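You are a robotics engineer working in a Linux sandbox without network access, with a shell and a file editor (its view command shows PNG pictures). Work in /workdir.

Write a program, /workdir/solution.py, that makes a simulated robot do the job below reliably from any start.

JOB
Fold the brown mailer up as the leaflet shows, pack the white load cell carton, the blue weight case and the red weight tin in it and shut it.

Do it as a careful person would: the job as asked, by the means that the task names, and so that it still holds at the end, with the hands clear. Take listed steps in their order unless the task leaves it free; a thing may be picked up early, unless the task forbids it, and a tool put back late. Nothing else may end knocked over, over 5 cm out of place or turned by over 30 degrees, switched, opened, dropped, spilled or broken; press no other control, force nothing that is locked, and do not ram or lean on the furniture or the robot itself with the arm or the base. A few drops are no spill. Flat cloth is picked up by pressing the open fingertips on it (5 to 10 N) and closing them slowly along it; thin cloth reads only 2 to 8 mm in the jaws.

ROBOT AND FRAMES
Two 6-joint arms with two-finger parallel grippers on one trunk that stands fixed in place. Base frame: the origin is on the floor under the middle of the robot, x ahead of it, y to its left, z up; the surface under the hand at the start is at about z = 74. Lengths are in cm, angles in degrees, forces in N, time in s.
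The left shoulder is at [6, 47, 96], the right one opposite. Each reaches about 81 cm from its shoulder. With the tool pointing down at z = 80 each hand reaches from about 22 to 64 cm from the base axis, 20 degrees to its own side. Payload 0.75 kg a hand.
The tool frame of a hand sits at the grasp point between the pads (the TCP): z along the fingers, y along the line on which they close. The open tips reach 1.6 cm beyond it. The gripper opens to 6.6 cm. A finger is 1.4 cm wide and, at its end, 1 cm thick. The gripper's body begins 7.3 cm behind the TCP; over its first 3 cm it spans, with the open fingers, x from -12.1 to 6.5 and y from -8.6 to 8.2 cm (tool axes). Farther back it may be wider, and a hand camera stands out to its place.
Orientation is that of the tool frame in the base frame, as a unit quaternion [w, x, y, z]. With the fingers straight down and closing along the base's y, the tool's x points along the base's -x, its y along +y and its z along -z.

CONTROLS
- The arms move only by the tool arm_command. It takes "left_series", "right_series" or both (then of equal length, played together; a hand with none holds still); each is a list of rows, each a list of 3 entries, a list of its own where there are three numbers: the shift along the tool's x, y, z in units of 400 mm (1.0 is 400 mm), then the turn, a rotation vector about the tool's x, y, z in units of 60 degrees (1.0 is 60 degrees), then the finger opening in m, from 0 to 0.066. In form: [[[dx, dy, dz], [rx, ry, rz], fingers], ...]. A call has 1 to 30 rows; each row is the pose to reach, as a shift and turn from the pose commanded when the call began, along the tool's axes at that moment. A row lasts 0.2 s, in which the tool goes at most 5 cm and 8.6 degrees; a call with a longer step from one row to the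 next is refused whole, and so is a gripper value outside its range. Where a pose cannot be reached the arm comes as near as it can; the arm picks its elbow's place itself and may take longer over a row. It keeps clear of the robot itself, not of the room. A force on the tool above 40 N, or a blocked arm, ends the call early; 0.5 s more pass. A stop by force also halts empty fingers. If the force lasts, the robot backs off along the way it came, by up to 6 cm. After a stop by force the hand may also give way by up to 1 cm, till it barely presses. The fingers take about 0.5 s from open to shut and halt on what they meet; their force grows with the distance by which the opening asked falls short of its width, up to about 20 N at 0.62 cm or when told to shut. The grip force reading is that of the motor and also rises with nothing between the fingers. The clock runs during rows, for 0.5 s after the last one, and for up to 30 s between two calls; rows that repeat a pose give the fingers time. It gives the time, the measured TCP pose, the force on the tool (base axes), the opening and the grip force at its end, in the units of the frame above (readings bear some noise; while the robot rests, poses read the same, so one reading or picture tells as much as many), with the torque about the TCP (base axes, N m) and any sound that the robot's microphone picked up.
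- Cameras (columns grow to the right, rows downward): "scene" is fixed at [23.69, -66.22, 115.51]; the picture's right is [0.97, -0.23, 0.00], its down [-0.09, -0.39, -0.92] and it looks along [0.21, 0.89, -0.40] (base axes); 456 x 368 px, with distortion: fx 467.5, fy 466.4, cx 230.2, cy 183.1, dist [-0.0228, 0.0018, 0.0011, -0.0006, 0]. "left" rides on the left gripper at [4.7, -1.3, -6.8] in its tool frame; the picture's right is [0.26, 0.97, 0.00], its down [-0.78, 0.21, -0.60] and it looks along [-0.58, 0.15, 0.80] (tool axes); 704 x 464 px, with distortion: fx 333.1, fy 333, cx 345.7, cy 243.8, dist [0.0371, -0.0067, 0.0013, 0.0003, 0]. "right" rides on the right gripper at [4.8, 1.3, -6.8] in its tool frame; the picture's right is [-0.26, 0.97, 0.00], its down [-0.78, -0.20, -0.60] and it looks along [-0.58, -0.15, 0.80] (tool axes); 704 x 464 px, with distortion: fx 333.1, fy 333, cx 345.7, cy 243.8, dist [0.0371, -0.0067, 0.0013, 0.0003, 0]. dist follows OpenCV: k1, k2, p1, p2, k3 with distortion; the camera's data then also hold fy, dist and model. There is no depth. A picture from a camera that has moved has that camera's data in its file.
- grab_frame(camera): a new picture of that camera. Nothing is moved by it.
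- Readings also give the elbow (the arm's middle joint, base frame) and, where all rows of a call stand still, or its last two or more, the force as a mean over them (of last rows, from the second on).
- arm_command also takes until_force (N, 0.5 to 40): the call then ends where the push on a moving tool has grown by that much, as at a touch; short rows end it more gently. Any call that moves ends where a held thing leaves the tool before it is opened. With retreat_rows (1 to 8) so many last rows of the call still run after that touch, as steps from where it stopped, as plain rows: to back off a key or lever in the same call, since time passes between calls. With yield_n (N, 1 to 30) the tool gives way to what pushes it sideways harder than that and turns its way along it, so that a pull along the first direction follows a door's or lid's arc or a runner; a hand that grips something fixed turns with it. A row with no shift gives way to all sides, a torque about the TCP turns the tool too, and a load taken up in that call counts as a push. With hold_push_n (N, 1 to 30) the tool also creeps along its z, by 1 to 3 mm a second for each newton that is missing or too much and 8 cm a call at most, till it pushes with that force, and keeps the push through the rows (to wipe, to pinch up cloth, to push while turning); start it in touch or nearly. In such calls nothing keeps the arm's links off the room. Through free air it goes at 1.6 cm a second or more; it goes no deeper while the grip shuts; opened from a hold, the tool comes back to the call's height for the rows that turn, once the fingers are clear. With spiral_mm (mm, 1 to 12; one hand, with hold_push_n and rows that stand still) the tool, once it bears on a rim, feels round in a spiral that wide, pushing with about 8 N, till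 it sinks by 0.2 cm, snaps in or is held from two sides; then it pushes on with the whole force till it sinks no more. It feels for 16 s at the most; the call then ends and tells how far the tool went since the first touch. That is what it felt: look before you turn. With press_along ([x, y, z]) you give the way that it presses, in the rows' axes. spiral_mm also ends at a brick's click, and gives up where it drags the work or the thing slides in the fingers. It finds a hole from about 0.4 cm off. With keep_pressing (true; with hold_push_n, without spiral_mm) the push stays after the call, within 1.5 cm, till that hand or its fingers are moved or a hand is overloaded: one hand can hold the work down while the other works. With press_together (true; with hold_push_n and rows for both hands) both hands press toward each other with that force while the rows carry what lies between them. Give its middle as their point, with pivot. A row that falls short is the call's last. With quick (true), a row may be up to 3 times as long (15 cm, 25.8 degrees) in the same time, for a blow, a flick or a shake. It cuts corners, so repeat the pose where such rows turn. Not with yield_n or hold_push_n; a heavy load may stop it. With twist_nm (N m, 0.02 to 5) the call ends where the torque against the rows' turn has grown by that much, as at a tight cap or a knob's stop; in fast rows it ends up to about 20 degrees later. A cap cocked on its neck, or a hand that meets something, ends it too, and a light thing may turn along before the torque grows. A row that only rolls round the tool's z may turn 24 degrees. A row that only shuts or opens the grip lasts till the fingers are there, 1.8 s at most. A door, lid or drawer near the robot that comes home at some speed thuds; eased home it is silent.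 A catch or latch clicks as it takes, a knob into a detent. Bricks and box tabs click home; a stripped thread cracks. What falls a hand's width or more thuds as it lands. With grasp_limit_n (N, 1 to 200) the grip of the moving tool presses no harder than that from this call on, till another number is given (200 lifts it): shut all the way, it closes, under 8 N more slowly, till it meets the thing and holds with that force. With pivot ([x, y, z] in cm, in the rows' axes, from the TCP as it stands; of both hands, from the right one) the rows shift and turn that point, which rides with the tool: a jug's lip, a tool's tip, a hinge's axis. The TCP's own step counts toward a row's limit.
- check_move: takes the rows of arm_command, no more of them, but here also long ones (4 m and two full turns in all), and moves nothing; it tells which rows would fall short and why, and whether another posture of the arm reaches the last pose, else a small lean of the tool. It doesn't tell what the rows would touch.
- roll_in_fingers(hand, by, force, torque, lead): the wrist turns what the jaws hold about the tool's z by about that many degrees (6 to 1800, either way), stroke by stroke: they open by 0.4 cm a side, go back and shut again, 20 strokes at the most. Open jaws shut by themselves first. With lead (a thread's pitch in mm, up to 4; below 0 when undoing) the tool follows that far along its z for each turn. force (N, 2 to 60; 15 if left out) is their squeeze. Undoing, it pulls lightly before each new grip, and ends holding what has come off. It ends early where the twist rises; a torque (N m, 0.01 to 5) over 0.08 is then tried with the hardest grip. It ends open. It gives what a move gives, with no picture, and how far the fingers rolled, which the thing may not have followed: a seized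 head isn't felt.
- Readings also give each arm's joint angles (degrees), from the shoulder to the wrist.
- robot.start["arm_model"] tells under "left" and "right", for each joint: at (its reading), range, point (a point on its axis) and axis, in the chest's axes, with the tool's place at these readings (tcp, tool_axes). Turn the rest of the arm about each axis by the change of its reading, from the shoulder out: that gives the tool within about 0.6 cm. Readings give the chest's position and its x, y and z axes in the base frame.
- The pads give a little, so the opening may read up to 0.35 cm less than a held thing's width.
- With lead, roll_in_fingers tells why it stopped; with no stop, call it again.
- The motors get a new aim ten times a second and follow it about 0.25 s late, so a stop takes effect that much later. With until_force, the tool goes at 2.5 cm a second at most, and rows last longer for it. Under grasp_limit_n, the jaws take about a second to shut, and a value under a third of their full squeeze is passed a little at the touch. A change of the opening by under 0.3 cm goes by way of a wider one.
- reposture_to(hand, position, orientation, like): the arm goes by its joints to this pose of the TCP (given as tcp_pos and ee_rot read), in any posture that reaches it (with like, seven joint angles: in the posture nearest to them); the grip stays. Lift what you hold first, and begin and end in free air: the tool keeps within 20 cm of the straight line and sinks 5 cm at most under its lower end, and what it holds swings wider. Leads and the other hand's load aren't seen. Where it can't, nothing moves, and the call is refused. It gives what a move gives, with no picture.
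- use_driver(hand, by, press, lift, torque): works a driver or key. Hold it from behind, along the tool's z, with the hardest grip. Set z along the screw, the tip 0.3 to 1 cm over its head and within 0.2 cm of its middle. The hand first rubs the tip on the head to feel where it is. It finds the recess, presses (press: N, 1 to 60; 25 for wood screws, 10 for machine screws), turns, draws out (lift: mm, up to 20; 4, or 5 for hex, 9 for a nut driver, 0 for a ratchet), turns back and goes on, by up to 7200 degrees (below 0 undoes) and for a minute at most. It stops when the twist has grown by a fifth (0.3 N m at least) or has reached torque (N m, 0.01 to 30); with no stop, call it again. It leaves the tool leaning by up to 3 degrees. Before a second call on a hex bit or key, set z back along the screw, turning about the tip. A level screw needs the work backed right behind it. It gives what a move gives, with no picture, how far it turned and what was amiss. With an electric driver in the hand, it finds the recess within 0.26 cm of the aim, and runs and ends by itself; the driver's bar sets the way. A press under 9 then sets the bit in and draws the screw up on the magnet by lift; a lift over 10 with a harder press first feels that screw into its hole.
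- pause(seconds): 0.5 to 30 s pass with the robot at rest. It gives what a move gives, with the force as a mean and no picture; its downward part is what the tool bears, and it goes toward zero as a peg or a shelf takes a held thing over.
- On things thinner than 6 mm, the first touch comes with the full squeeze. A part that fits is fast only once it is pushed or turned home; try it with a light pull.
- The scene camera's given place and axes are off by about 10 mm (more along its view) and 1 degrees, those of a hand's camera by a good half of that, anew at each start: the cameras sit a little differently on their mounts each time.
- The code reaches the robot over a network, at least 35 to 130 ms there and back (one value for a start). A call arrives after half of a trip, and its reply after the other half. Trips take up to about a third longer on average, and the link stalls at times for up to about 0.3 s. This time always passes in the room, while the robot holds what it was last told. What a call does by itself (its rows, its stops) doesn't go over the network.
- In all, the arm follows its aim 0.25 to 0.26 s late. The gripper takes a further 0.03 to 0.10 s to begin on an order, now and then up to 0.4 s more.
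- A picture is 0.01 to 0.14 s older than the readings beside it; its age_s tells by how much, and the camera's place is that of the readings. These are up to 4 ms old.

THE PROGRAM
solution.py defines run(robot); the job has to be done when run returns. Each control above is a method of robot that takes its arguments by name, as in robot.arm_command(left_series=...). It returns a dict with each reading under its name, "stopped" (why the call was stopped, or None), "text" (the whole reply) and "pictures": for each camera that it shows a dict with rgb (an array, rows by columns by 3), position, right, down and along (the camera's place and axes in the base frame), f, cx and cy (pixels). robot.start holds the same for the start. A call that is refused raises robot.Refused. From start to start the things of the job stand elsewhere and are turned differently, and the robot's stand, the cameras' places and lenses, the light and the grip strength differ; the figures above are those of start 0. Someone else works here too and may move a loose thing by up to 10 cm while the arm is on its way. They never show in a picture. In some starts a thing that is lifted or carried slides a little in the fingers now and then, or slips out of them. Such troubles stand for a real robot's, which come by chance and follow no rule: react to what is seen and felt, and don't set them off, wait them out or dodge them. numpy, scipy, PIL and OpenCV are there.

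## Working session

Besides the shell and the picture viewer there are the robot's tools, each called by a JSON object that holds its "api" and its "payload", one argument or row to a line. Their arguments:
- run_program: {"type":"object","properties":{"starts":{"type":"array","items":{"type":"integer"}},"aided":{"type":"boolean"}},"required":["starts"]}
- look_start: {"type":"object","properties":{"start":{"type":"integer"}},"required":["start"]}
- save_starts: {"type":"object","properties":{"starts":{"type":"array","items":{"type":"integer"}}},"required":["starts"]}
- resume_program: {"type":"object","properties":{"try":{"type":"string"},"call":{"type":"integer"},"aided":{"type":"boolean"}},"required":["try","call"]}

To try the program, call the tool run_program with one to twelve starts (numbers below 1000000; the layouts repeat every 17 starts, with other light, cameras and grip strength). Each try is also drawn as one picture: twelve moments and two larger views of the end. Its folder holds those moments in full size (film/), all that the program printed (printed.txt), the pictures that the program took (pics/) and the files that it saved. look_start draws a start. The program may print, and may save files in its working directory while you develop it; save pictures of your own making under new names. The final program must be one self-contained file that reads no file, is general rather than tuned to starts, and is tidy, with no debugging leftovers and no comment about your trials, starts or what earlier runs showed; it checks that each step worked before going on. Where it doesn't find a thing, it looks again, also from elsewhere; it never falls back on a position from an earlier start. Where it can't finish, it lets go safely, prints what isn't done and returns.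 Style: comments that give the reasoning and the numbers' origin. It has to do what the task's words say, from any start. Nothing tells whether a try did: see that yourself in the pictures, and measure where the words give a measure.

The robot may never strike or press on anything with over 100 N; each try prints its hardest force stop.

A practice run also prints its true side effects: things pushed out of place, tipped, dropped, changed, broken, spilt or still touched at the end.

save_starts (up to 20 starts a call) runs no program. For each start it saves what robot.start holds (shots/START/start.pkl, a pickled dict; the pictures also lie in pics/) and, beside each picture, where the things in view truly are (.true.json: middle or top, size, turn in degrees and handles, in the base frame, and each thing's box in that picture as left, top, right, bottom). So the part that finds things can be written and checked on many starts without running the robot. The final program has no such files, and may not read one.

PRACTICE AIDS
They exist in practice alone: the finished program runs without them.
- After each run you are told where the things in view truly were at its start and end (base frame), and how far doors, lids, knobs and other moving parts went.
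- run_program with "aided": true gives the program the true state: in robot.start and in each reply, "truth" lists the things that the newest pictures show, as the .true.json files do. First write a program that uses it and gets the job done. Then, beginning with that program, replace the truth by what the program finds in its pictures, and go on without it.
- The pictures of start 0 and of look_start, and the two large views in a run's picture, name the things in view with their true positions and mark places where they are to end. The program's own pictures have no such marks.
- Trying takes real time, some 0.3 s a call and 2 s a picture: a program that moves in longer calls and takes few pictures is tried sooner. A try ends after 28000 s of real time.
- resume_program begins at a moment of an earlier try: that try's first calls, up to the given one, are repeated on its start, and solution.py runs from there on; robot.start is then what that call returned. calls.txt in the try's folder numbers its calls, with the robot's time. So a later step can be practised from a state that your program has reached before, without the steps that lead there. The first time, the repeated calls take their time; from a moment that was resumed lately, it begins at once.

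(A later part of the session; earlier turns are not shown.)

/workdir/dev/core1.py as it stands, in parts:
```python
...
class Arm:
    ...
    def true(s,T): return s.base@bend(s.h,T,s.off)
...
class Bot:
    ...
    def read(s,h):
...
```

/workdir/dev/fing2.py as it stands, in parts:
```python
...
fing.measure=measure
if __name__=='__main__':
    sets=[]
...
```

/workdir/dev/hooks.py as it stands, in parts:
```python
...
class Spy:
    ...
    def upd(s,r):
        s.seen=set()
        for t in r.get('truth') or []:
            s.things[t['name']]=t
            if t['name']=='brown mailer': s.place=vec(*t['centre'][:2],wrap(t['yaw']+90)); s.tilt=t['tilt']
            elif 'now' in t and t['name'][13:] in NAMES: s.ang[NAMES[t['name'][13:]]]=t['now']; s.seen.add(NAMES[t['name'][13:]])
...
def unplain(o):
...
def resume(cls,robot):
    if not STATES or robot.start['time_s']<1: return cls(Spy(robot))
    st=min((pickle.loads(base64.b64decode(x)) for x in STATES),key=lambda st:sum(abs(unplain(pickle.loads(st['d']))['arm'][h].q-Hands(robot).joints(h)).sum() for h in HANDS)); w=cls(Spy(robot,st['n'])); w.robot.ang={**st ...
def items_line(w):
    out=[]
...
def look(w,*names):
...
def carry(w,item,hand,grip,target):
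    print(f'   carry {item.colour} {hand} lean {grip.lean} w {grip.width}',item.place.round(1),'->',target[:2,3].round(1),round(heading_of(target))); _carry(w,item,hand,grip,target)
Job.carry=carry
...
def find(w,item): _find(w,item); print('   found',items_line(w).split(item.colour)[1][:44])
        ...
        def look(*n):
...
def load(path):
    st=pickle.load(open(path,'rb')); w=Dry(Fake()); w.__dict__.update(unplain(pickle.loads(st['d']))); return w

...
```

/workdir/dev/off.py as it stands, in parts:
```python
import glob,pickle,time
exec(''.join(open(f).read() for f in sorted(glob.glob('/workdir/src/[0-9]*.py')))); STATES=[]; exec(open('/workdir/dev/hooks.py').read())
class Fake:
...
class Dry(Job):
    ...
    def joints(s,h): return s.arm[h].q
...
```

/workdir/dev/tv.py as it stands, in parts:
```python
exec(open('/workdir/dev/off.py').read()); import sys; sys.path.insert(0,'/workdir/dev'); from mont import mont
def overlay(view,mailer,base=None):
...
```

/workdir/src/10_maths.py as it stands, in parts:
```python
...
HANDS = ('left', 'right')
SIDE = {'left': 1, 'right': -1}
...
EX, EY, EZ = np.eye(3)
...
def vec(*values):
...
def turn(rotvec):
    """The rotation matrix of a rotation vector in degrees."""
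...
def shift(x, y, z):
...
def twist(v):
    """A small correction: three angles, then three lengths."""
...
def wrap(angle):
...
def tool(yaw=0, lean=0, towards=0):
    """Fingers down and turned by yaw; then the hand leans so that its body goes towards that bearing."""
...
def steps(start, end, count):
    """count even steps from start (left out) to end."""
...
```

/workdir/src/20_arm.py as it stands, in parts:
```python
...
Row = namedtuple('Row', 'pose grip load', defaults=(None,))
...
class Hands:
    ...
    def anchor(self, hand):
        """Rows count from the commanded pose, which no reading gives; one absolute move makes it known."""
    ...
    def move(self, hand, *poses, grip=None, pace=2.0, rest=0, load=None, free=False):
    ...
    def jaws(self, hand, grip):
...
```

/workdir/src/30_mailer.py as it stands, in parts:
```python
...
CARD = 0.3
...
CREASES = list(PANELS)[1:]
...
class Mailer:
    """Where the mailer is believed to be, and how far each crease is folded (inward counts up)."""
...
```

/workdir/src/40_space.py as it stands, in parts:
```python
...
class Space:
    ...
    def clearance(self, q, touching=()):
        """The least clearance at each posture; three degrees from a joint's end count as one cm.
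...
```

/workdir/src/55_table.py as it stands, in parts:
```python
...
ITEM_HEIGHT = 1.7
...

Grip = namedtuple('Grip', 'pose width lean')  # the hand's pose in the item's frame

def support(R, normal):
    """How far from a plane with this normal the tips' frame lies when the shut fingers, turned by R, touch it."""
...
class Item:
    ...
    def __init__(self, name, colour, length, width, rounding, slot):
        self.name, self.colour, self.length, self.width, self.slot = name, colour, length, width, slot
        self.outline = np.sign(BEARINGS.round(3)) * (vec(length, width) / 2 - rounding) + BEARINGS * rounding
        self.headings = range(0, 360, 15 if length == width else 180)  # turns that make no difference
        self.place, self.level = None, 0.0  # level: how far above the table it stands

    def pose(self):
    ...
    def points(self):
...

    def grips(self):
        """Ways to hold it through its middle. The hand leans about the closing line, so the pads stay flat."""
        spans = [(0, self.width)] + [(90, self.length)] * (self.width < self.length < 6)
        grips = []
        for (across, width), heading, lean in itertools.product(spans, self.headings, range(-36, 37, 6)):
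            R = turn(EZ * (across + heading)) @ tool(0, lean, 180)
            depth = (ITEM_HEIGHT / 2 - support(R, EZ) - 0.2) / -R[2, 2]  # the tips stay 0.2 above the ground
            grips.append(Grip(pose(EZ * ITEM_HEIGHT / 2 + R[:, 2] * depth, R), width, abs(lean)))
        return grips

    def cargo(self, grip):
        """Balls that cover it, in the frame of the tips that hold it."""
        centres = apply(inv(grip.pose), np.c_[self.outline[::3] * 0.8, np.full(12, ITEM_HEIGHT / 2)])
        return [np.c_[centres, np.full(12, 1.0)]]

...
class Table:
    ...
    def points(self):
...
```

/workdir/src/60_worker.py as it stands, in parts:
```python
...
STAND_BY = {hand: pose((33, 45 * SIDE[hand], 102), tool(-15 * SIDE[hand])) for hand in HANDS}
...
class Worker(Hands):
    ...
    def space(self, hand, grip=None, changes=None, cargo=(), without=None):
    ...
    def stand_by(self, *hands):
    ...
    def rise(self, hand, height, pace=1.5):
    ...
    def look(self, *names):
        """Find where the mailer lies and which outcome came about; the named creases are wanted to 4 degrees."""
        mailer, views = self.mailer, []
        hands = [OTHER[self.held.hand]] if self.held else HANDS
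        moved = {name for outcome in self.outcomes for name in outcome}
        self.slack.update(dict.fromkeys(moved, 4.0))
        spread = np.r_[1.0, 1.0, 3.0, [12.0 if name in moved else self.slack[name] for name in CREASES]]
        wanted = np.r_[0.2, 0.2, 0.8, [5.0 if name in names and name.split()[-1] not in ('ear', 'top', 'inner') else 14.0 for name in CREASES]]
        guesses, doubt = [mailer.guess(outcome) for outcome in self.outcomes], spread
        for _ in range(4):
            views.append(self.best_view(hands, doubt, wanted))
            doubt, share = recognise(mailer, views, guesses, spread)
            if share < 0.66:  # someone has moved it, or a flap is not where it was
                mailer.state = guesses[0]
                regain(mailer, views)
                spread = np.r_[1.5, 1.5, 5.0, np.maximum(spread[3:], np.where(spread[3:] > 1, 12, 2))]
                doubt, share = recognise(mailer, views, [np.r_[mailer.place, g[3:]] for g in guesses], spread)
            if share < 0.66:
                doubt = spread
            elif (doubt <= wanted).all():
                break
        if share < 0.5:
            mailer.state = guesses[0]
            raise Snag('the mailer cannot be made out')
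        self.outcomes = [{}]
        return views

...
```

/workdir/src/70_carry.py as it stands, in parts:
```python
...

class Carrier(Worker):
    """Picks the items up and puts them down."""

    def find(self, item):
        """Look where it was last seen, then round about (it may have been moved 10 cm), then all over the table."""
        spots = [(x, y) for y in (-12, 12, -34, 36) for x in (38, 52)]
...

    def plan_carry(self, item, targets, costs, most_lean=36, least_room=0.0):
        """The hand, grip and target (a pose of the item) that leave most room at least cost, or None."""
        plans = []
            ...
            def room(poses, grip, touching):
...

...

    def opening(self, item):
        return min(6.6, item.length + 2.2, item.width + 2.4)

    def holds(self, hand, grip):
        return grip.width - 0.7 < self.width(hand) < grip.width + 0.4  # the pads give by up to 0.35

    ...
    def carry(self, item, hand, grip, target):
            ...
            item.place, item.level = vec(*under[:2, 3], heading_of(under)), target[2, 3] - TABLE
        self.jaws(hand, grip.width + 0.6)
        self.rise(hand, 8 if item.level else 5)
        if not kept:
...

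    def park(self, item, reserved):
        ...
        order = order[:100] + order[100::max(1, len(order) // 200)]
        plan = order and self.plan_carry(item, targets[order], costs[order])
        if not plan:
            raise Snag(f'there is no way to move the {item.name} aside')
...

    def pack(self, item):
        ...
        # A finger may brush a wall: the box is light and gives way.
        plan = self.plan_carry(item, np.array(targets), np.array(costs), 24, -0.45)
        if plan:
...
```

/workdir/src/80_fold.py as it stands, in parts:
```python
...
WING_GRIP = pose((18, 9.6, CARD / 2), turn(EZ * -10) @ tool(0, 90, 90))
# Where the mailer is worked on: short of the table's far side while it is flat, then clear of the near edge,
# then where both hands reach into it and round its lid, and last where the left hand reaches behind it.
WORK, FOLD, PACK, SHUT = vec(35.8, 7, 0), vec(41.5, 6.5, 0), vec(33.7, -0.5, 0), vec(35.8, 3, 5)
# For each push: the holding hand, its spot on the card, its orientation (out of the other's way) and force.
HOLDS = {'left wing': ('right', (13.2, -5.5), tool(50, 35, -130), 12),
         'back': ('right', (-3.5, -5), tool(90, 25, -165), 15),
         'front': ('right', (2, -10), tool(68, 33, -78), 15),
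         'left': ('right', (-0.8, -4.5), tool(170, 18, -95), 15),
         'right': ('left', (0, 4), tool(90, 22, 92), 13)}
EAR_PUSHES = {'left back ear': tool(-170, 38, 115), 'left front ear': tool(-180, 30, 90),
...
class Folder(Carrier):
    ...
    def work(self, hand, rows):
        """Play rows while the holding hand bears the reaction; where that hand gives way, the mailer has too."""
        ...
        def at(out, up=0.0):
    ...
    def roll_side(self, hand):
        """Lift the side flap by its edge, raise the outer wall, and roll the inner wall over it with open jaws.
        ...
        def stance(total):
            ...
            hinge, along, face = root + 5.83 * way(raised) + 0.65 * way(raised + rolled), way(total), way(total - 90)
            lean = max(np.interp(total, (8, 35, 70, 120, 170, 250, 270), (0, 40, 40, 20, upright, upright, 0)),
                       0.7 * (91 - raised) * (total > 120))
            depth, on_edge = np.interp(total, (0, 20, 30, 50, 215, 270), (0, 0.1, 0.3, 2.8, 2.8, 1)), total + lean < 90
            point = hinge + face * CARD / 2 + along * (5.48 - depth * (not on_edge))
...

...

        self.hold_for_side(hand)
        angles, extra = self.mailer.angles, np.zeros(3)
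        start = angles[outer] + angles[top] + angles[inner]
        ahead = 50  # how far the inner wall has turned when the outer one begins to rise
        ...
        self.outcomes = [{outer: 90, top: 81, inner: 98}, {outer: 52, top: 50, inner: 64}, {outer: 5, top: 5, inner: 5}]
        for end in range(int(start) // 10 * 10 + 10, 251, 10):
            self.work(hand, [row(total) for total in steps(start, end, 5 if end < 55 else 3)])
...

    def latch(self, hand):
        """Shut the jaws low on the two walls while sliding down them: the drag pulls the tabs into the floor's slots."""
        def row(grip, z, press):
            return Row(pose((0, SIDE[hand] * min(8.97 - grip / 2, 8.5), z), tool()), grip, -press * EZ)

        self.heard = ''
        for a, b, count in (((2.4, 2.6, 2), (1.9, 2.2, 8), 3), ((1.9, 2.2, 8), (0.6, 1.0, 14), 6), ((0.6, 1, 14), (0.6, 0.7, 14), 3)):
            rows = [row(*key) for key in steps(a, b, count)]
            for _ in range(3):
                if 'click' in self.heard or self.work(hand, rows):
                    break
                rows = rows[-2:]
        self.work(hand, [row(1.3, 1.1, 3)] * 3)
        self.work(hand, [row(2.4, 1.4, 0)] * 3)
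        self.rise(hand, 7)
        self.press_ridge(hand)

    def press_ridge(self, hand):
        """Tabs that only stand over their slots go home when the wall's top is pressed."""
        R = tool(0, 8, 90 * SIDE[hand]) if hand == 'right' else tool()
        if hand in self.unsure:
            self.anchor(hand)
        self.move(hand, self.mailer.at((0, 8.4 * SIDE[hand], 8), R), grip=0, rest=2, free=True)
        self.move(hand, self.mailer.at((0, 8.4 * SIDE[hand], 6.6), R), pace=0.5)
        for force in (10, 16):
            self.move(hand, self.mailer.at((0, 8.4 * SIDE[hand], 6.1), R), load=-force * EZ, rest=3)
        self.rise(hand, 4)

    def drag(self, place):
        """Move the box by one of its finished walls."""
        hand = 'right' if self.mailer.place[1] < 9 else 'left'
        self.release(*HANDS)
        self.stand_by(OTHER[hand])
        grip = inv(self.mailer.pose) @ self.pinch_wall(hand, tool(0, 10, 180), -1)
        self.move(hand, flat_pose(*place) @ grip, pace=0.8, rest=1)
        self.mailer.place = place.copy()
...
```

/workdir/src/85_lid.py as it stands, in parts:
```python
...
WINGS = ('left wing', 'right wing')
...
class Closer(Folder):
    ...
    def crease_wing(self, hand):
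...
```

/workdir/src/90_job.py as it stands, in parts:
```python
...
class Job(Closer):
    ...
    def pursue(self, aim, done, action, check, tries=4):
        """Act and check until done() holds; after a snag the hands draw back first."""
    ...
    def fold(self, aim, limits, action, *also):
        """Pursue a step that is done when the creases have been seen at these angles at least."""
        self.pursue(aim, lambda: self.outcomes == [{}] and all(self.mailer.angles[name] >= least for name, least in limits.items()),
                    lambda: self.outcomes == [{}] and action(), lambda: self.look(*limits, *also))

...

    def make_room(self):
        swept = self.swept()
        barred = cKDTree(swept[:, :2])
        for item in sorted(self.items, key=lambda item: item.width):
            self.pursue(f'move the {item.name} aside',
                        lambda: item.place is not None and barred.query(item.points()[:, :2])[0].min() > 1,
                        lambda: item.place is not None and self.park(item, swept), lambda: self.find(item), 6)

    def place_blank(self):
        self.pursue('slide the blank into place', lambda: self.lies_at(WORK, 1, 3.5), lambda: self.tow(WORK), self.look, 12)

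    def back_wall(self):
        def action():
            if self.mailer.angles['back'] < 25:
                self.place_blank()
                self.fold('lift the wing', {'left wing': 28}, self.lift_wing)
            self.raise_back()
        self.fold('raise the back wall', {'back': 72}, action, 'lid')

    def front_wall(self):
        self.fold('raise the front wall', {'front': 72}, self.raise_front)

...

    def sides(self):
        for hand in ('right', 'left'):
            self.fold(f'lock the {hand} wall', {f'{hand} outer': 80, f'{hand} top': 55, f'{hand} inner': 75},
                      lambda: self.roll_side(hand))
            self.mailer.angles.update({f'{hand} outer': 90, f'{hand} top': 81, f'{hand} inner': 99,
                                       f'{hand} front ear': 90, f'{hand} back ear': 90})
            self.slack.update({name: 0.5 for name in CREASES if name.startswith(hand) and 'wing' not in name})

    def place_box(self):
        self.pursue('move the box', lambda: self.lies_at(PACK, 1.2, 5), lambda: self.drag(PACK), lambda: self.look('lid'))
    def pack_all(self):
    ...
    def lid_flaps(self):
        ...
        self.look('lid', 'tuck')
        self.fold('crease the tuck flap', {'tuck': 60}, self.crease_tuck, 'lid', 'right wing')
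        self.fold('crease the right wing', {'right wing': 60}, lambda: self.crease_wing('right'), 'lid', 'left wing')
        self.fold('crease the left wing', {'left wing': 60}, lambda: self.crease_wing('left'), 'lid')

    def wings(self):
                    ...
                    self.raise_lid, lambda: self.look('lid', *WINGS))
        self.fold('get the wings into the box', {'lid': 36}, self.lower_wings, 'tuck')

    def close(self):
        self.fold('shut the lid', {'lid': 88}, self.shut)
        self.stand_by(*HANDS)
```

```bash
cd /workdir; python - <<'E'
def sub(f,a,b):
    s=open(f).read(); assert s.count(a)==1,(f,a,s.count(a)); open(f,'w').write(s.replace(a,b))
def cut(f,a,b,new):
    s=open(f).read(); i=s.index(a); j=s.index(b,i) if b else len(s); open(f,'w').write(s[:i]+new+s[j:])
f='src/80_fold.py'
sub(f,"np.interp(total, (0, 20, 30, 50, 215, 270), (0, 0.1, 0.3, 2.8, 2.8, 1))","np.interp(total, (0, 20, 30, 50, 205, 240), (0, 0.1, 0.3, 2.8, 2.8, 0.5))")
sub(f,"251, 10):","241, 10):")
sub(f,"(8, 35, 70, 120, 170, 250, 270), (0, 40, 40, 20, upright, upright, 0))","(8, 35, 70, 120, 170, 220, 245), (0, 40, 40, 20, upright, upright, 0))")
cut(f,"    def latch","    def drag",'''    def latch(self, hand):
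        """Shut the jaws low on the two walls. Once the tabs have scraped over the floor to their slots, the jaws
        slide down the walls and drag them in; bearing down any earlier would jam them."""
        def stroke(a, b, count):  # from one (opening, height, downward push) to another
            rows = [Row(pose((0, SIDE[hand] * min(8.97 - grip / 2, 8.5), z), tool()), grip, -push * EZ)
                    for grip, z, push in steps(a, b, count)]
            return self.work(hand, rows) or self.work(hand, rows[-2:]) or self.work(hand, rows[-1:] * 2)

        self.heard = ''
        stroke((3.2, 1.7, 0), (2.4, 1.6, 0), 3)
        for _ in range(3):
            stroke((2.4, 1.6, 0), (1.3, 1.8, 0), 5)
            if self.width(hand) < 1.6:
                stroke((1.3, 1.8, 4), (0.6, 1.0, 14), 6)
            if 'click' in self.heard or _ == 2:
                break
            stroke((2.0, 1.4, 0), (2.4, 1.5, 0), 3)
        stroke((1.3, 1.1, 2), (1.3, 1.1, 2), 3)
        stroke((2.4, 1.4, 0), (2.4, 1.4, 0), 3)
        self.rise(hand, 7)
        if self.heard.count('click') < 2:
            self.press_ridge(hand)

    def press_ridge(self, hand):
        """Tabs that only stand over their slots go home when the wall's top is pressed."""
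        R = tool(0, 8, 90 * SIDE[hand]) if hand == 'right' else tool()
        if hand in self.unsure:
            self.anchor(hand)
        self.move(hand, self.mailer.at((0, 8.4 * SIDE[hand], 8), R), grip=0, rest=2, free=True)
        self.move(hand, self.mailer.at((0, 8.4 * SIDE[hand], 6.6), R), pace=0.5)
        for force in (10, 16):
            self.move(hand, self.mailer.at((0, 8.4 * SIDE[hand], 6.1), R), load=-force * EZ, rest=3)
        self.rise(hand, 4)

''')
sub(f,'''        angles, extra = self.mailer.angles, np.zeros(3)
''','''        if self.mailer.angles[outer] > 20:
            self.look(outer)
        angles, extra = self.mailer.angles, np.zeros(3)
''')
cut(f,"# Where the mailer is worked on","# For each push","")
sub('src/70_carry.py','''class Carrier(Worker):''','''# Where the mailer is worked on: short of the table's far side while it is flat, then clear of the near edge,
# then where both hands reach into it and round its lid, and last where the left hand reaches behind it.
WORK, FOLD, PACK, SHUT = vec(35.8, 7, 0), vec(41.5, 6.5, 0), vec(33.7, -0.5, 0), vec(35.8, 3, 5)
LOCKED_WALL = {hand: {f'{hand} {part}': angle for part, angle in (
    ('outer', 90), ('top', 82), ('inner', 97), ('front ear', 90), ('back ear', 90))} for hand in HANDS}
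OPEN_BOX = {'front': 85, 'back': 85, 'lid': -48, **LOCKED_WALL['left'], **LOCKED_WALL['right']}


class Carrier(Worker):''')
cut('src/70_carry.py',"    def plan_carry","    def opening",'''    def room(self, hand, item, poses, opening):
        """The hand's clearance as it comes down to each of the poses, the item itself apart."""
        q = self.arm[hand].joints(np.vstack([shift(0, 0, up) @ poses for up in (0, 3.5, 7)]))
        return self.space(hand, opening, without=item).clearance(q, ['table']).reshape(3, -1).min(0)

    def plan_carry(self, item, targets, costs, grips, least_room):
        """The hand, grip and target (a pose of the item) that leave most room at least cost, or None."""
        plans = []
        for hand in HANDS:
            at_pick = self.room(hand, item, item.pose() @ [grip.pose for grip in grips], self.opening(item))
            merit = np.minimum(at_pick, 1.5) - [grip.lean / 50 + grip.width / 4 + grip.skew / 15 for grip in grips]
            enough = len(plans) + 12
            for k in [k for k in np.argsort(-merit) if at_pick[k] > -0.1][:40]:
                at_put = self.room(hand, item, targets @ grips[k].pose, grips[k].width + 0.6)
                turning = abs(self.arm[hand].joints(targets @ grips[k].pose)
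                              - self.arm[hand].joints(item.pose() @ grips[k].pose))[:, 5]
                total = merit[k] + np.minimum(at_put, 1.5) + np.minimum(at_put, 0) - costs - turning / 400
                total[at_put < least_room] = -np.inf
                if total.max() > -np.inf:
                    plans.append((total.max(), hand, grips[k], targets[total.argmax()]))
                if len(plans) == enough:
                    break
        return max(plans, key=lambda plan: plan[0])[1:] if plans else None

    def packing_room(self, item, poses):
        """The room that a hand will have to take the item from each of the poses, beside the open box, and pack it."""
        mailer, self.mailer = self.mailer, Mailer(PACK)
        self.mailer.angles.update(OPEN_BOX)
        slot = self.mailer.at((*item.slot[:2], CARD), turn(EZ * item.slot[2]))
        grips = np.array([grip.pose for grip in item.grips(18) if grip.width == item.packed_by])
        rooms = [np.full(len(poses), -9.0)]
        for hand in HANDS:
            at_put = np.max([self.room(hand, item, slot @ twist((0, 0, spin, 0, 0, 0)) @ grips, item.packed_by + 0.6)
                             for spin in (0, 180)], 0)
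            usable = grips[at_put > -0.2]
            rooms += [self.room(hand, item, poses @ grip, self.opening(item))
                      for grip in usable[::max(1, len(usable) // 9)]]
        self.mailer = mailer
        return np.max(rooms, 0)

''')
f='src/70_carry.py'
sub(f,"return grip.width - 0.7 < self.width(hand) < grip.width + 0.4  # the pads give by up to 0.35","""slack = 0.4 + grip.skew / 20  # askew, the pads may stay on their edges; they give by up to 0.35
        return grip.width - 0.7 < self.width(hand) < grip.width + slack""")
sub(f,"        self.jaws(hand, grip.width + 0.6)\n","        self.jaws(hand, max(grip.width, self.width(hand)) + 0.6)\n")
sub(f,"return min(6.6, item.length + 2.2, item.width + 2.4)","return min(6.6, item.width + 2.8)")
sub(f,"""        plan = order and self.plan_carry(item, targets[order], costs[order])
""","""        if order:
            costs[order] -= 2 * np.clip(self.packing_room(item, targets[order]), -1, 1.2)
        plan = order and self.plan_carry(item, targets[order], costs[order], item.grips(36, (0, 14, -14, 28, -28)), 0)
""")
sub(f,"np.array(costs), 24, -0.45)","np.array(costs), item.grips(24), -0.45)")
f='src/55_table.py'
sub(f,"'pose width lean')","'pose width lean skew')")
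cut(f,"    def grips(self):","    def cargo",'''    def grips(self, most_lean, skews=(0,)):
        """Ways to hold it through its middle. The hand leans about the closing line, so the pads stay flat.

        A long thing that lies across the line of reach may have to be taken askew.
        """
        spans = [(0, self.width)] + [(90, self.length)] * (self.width < self.length < 6)
        grips = []
        for (across, width), heading, skew, lean in itertools.product(
                spans, self.headings, skews if self.length > 6 else (0,), range(-most_lean, most_lean + 1, 6)):
            R = turn(EZ * (across + heading + skew)) @ tool(0, lean, 180)
            depth = (ITEM_HEIGHT / 2 - support(R, EZ) - 0.2) / -R[2, 2]  # the tips stay 0.2 above the ground
            grips.append(Grip(pose(EZ * ITEM_HEIGHT / 2 + R[:, 2] * depth, R), width, abs(lean), abs(skew)))
        return grips

''')
sub(f,"        self.place, self.level = None","        self.packed_by = length if length < 6 else width  # the span that leaves the fingers room in the box\n        self.place, self.level = None")
f='src/90_job.py'
cut(f,"    def make_room","    def place_blank",'''    def make_room(self):
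        """Move the items that are in the blank's way, or will be out of reach once the lid stands in the air."""
        def aside(item):
            return (item.place is not None and barred.query(item.points()[:, :2])[0].min() > 1
                    and (item in moved or self.packing_room(item, item.pose()[None])[0] > 0.3))

        def park(item):
            self.park(item, swept)
            moved.append(item)

        swept, moved = self.swept(), []
        barred = cKDTree(swept[:, :2])
        for item in self.items:
            self.pursue(f'find the {item.name}', lambda: item.place is not None, lambda: None, lambda: self.find(item), 2)
        self.stand_by(*HANDS)
        for item in self.items:
            self.pursue(f'move the {item.name} aside', lambda: aside(item),
                        lambda: item.place is not None and park(item), lambda: self.find(item), 5)

''')
cut(f,"    def sides","    def place_box",'''    def sides(self):
        for hand in ('right', 'left'):
            self.fold(f'lock the {hand} wall', {f'{hand} outer': 75, f'{hand} inner': 70}, lambda: self.roll_side(hand))
            self.mailer.angles.update(LOCKED_WALL[hand])
            self.slack.update(dict.fromkeys(LOCKED_WALL[hand], 0.5))

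''')
sub(f,"lambda: self.look(*limits, *also))","lambda: self.look(*also))")
sub(f,"{'left wing': 28}, self.lift_wing)","{'left wing': 28}, self.lift_wing, 'left wing')")
sub(f,"{'back': 72}, action, 'lid')","{'back': 72}, action, 'back', 'lid')")
sub(f,"{'front': 72}, self.raise_front)","{'front': 72}, self.raise_front, 'front')")
sub(f,"self.crease_tuck, 'lid', 'right wing')","self.crease_tuck, 'tuck', 'lid', 'right wing')")
sub(f,"self.crease_wing('right'), 'lid', 'left wing')","self.crease_wing('right'), 'lid', *WINGS)")
sub(f,"self.crease_wing('left'), 'lid')","self.crease_wing('left'), 'lid', 'left wing')")
sub(f,"self.lower_wings, 'tuck')","self.lower_wings, 'lid', 'tuck')")
sub(f,"{'lid': 88}, self.shut)","{'lid': 88}, self.shut, 'lid')")
sub('src/60_worker.py',"[5.0 if name in names and name.split()[-1] not in ('ear', 'top', 'inner') else 14.0 for name in CREASES]]","[5.0 if name in names else 14.0 for name in CREASES]]")
sub('dev/hooks.py',"w.__dict__.update(unplain(pickle.loads(st['d']))); return w\ndef items_line","w.__dict__.update(unplain(pickle.loads(st['d']))); upgrade(w); return w\ndef upgrade(w):\n    for i in w.items: i.packed_by=i.length if i.length<6 else i.width\ndef items_line")
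sub('dev/hooks.py',"w=Dry(Fake()); w.__dict__.update(unplain(pickle.loads(st['d']))); return w","w=Dry(Fake()); w.__dict__.update(unplain(pickle.loads(st['d']))); upgrade(w); return w")
sub('dev/hooks.py',"lean {grip.lean} w","lean {grip.lean} skew {grip.skew} w")
E
cat > dev/lay17.py <<'E'
# dry run of make_room + pack_all on all layouts with the start-4 map shifted
exec(open('/workdir/dev/off.py').read())
import json,sys,io,contextlib
def truth(k):
    T={}
    for f in glob.glob(f'/workdir/shots/{k}/pics/*.true.json')+glob.glob(f'/workdir/shots/{k+17}/pics/*.true.json'):
        d=json.load(open(f))
        for t in (d if isinstance(d,list) else d.get('things',d.get('truth'))): T[t['name']]=t
    return T
def world(k):
    T=truth(k); w=load('/workdir/runs/058_start4/ck_survey.pkl'); dx,dy=np.round(np.array(T['thumb nut']['centre'][:2])-(44,-29)).astype(int) if 'thumb nut' in T else (0,0)
    w.table.solid[:,:,56:]=False; w.table.solid[:,:,40:]=False; w.table.mat[2:]=True
    w.table.solid=np.roll(w.table.solid,(dx,dy),(1,2)); w.table.solid[:,:dx]=False; w.table.mat[:2+dx]=False
    m=T['brown mailer']; w.mailer=Mailer((*m['centre'][:2],wrap(m['yaw']+90)))
    for it in w.items: it.place=vec(*T[it.name]['centre'][:2],T[it.name]['yaw'])
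    for h in HANDS: w.arm[h].q=w.arm[h].joints(STAND_BY[h])
    return w,(dx,dy)
if __name__=='__main__':
  for k in map(int,sys.argv[1:]):
    w,d=world(k); t=time.time(); out=io.StringIO()
    try:
      with contextlib.redirect_stdout(out):
        w.make_room(); w.place_blank(); w.mailer.place=PACK.copy(); w.mailer.angles.update(OPEN_BOX); print('|'); w.pack_all()
    except GiveUp as e: out.write('GIVEUP '+str(e))
    L=[l.strip() for l in out.getvalue().split('\n')]; L=[l for i,l in enumerate(L) if l not in L[:i]]
    import re
    print(k,d[0],d[1],round(time.time()-t),re.sub(r' +',' ',' '.join(L).replace('carry ','; ').replace(' skew 0','').replace('lean ','L').replace('right','r').replace('left','l'))[:520],flush=True)
E
(python dev/lay17.py 0 1 2 3 4 5 6 7 8 > /tmp/a.txt 2>&1 &  python dev/lay17.py 9 10 11 12 13 14 15 16 > /tmp/b.txt 2>&1; wait); cat /tmp/a.txt /tmp/b.txt
```

```text
0 0 0 19 ; white r L0 w 3.4 [ 43.3 -12.3 -72. ] -> [ 44. -21.5] -150 ; blue r L0 w 5.6 [ 31.4 -10.7 151. ] -> [ 32. -20.] 0 | ; white r L0 w 3.4 [ 44. -21.5 -150. ] -> [34.1 3. ] 180 ; blue r L6 w 5.6 [ 32. -20. 0.] -> [36.3 -3. ] 90 ; red r L0 w 4.4 [ 54.9 -19.4 167. ] -> [31.4 -3.2] -165 
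1 0 0 24 ; white r L0 w 3.4 [ 30. -4.3 -142. ] -> [ 50. -21.5] 180 ; blue r L0 w 4.4 [ 40.8 -5.8 138. ] -> [ 59. -27.5] 150 ; red l L0 w 4.4 [ 45.9 5.7 113. ] -> [57.5 44.5] 180 | ; white r L6 w 3.4 [ 50. -21.5 180. ] -> [34.1 3. ] 180 ; blue r L6 w 5.6 [ 59. -27.5 150. ] -> [36.3 -3. ] 90 ; red l L0 w 4.4 [ 57.5 44.5 180. ] -> [31.4 -3.2] 120 
2 0 10 22 ; white l L24 skew 28 w 3.4 [ 57.3 8. -110. ] -> [59. 43.] -30 ; blue r L12 w 4.4 [28.6 -8.8 27. ] -> [ 57.5 -23. ] 90 ; red r L0 w 4.4 [ 43.5 -1.4 -45. ] -> [ 51.5 -14. ] -120 | ; white l L0 w 3.4 [ 59. 43. -30.] -> [34.1 3. ] 180 ; blue r L12 w 5.6 [ 57.5 -23. 90. ] -> [36.3 -3. ] 90 ; red r L24 w 4.4 [ 51.5 -14. -120. ] -> [31.4 -3.2] 15 
3 5 -8 27 ; white r L24 w 3.4 [ 55.8 -3.9 -131. ] -> [ 58. -24.5] -150 ; blue r L0 w 4.4 [ 42.9 -12.8 -116. ] -> [ 37. -23.] -120 tight fly l 0.9 tow | ; white r L12 w 3.4 [ 58. -24.5 -150. ] -> [34.1 3. ] 180 ; blue r L0 w 5.6 [ 37. -23. -120.] -> [36.3 -3. ] -90 ; red r L0 w 4.4 [ 50.7 -19.6 115. ] -> [31.4 -3.2] 135 
4 0 0 17 ; white r L6 w 3.4 [ 52.6 -9.3 161. ] -> [ 57.5 -26. ] 150 ; blue r L36 w 5.6 [61.7 -8.8 97. ] -> [ 47. -21.5] 30 | ; white r L0 w 3.4 [ 57.5 -26. 150. ] -> [34.1 3. ] 180 ; blue r L0 w 5.6 [ 47. -21.5 30. ] -> [36.3 -3. ] -90 ; red r L0 w 4.4 [ 54.4 -17. -71. ] -> [31.4 -3.2] -60 
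5 0 0 23 ; white r L0 w 3.4 [ 47. -15.4 141. ] -> [ 53. -20.] 120 ; blue r L6 w 5.6 [ 48.2 -4. 142. ] -> [ 32. -20.] 0 ; red r L36 w 4.4 [ 59.6 -2.2 -97. ] -> [ 59. -27.5] 150 | ; white r L0 w 3.4 [ 53. -20. 120.] -> [34.1 3. ] 180 ; blue r L6 w 5.6 [ 32. -20. -0.] -> [36.3 -3. ] 90 ; red r L0 w 4.4 [ 59. -27.5 150. ] -> [31.4 -3.2] 180 
6 5 5 17 ; white l L30 w 3.4 [ 38.4 -5.5 -169. ] -> [59.5 44.5] -150 ; red r L0 w 4.4 [47.7 -8.2 42. ] -> [ 52. -14.] 60 | ; white l L6 w 3.4 [ 59.5 44.5 -150. ] -> [34.1 3. ] 180 ; blue r L6 w 5.6 [ 56.5 -18.6 -163. ] -> [36.3 -3. ] -90 ; red r L12 w 4.4 [ 52. -14. 60.] -> [31.4 -3.2] 90 tight fly r 0.9 pick margin r 1.6 ['carry', 'pick', 'move'] margin r 1.6 ['pick', 'jaws', 'move'] 
7 0 0 21 ; white r L0 w 3.4 [ 52.7 -11.6 -56. ] -> [ 53. -17.] -90 ; blue r L0 w 4.4 [ 42.5 -13.5 -100. ] -> [ 45.5 -21.5] -150 ; red r L0 w 4.4 [ 32.3 -15.6 47. ] -> [ 30.5 -20. ] 60 | ; white r L6 w 3.4 [ 53. -17. -90.] -> [34.1 3. ] 180 ; blue r L0 w 5.6 [ 45.5 -21.5 -150. ] -> [36.3 -3. ] -90 ; red r L6 w 4.4 [ 30.5 -20. 60. ] -> [31.4 -3.2] 15 
8 0 0 16 ; white r L12 w 3.4 [52. -7.1 78. ] -> [ 57.5 -26. ] 90 ; blue r L0 w 4.4 [ 37.6 -11. -64. ] -> [ 35. -20.] -30 | ; white r L0 w 3.4 [ 57.5 -26. 90. ] -> [34.1 3. ] 180 ; blue r L6 w 5.6 [ 35. -20. -30.] -> [36.3 -3. ] 90 ; red r L0 w 4.4 [ 53.2 -17.3 -48. ] -> [31.4 -3.2] -45 
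9 0 0 20 ; white r L18 w 3.4 [ 56.6 -9. -165. ] -> [ 56. -20.] 120 ; blue r L0 w 5.6 [ 31.1 -8.8 108. ] -> [ 30.5 -20. ] -30 | ; white r L0 w 3.4 [ 56. -20. 120.] -> [34.1 3. ] 180 ; blue r L6 w 5.6 [ 30.5 -20. -30. ] -> [36.3 -3. ] 90 ; red r L0 w 4.4 [ 48.3 -20.7 -133. ] -> [31.4 -3.2] -105 
10 0 0 23 ; white r L12 w 3.4 [ 56.7 -13.1 -17. ] -> [ 56. -20.] 0 ; blue r L0 w 4.4 [ 43.9 -14.2 -169. ] -> [ 45.5 -21.5] -150 ; red r L0 w 4.4 [ 35.3 -10.7 -28. ] -> [ 33.5 -20. ] -60 | ; white r L0 w 3.4 [ 56. -20. 0.] -> [34.1 3. ] 0 ; blue r L0 w 5.6 [ 45.5 -21.5 -150. ] -> [36.3 -3. ] -90 ; red r L0 w 4.4 [ 33.5 -20. -60. ] -> [31.4 -3.2] 30 
11 0 10 13 ; white r L0 w 3.4 [32.6 1.2 22. ] -> [ 56. -21.5] 0 While trying to move the blue weight case aside: there is no way to move the blue weight case aside. GIVEUP could not move the blue weight case aside
12 0 0 26 ; white r L0 w 3.4 [47.3 -9.5 36. ] -> [ 50. -18.5] 60 ; blue r L0 w 4.4 [ 28.9 -9.1 147. ] -> [ 32. -20.] 90 ; red r L0 w 4.4 [ 37. 0.9 -141. ] -> [ 56. -21.5] 180 | ; white r L6 w 3.4 [ 50. -18.5 60. ] -> [34.1 3. ] 180 ; blue r L0 w 5.6 [ 32. -20. 90.] -> [36.3 -3. ] 90 ; red r L0 w 4.4 [ 56. -21.5 180. ] -> [31.4 -3.2] -135 
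13 0 0 19 ; blue r L0 w 4.4 [ 35.6 -15.3 76. ] -> [ 47. -21.5] 30 ; red r L0 w 4.4 [42.3 -7.5 23. ] -> [ 30.5 -20. ] -60 | ; white r L12 w 3.4 [ 53.3 -16.2 -30. ] -> [34.1 3. ] 180 ; blue r L0 w 5.6 [ 47. -21.5 30. ] -> [36.3 -3. ] -90 ; red r L6 w 4.4 [ 30.5 -20. -60. ] -> [31.4 -3.2] -105 
14 0 0 23 ; white l L36 w 3.4 [ 55.1 -3.9 -58. ] -> [59. 34.] -60 ; blue r L6 w 5.6 [ 28.2 -13.3 74. ] -> [ 30.5 -20. ] 150 ; red r L0 w 4.4 [ 47.9 -16.9 -40. ] -> [ 48.5 -20. ] -30 | ; white l L6 w 3.4 [ 59. 34. -60.] -> [34.1 3. ] 180 ; blue r L6 w 5.6 [ 30.5 -20. 150. ] -> [36.3 -3. ] -90 ; red r L0 w 4.4 [ 48.5 -20. -30. ] -> [31.4 -3.2] 0 
15 0 0 21 ; white r L0 w 3.4 [ 45. -20.4 -95. ] -> [ 51.5 -20. ] -120 ; blue r L0 w 4.4 [ 35.8 -12.8 -155. ] -> [ 57.5 -24.5] 150 | ; white r L0 w 3.4 [ 51.5 -20. -120. ] -> [34.1 3. ] 0 ; blue r L0 w 5.6 [ 57.5 -24.5 150. ] -> [36.3 -3. ] -90 ; red r L6 w 4.4 [ 28.2 -15.9 178. ] -> [31.4 -3.2] -120 
16 0 0 25 ; white r L24 skew 28 w 3.4 [ 58.6 -10.7 112. ] -> [ 54.5 -18.5] 90 ; blue r L0 w 5.6 [ 34.4 -8.9 -28. ] -> [ 30.5 -20. ] -30 ; red r L0 w 4.4 [ 42.5 -17.6 -76. ] -> [ 47. -21.5] -90 | ; white r L0 w 3.4 [ 54.5 -18.5 90. ] -> [34.1 3. ] 180 ; blue r L6 w 5.6 [ 30.5 -20. -30. ] -> [36.3 -3. ] 90 ; red r L0 w 4.4 [ 47. -21.5 -90. ] -> [31.4 -3.2] -30 
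```

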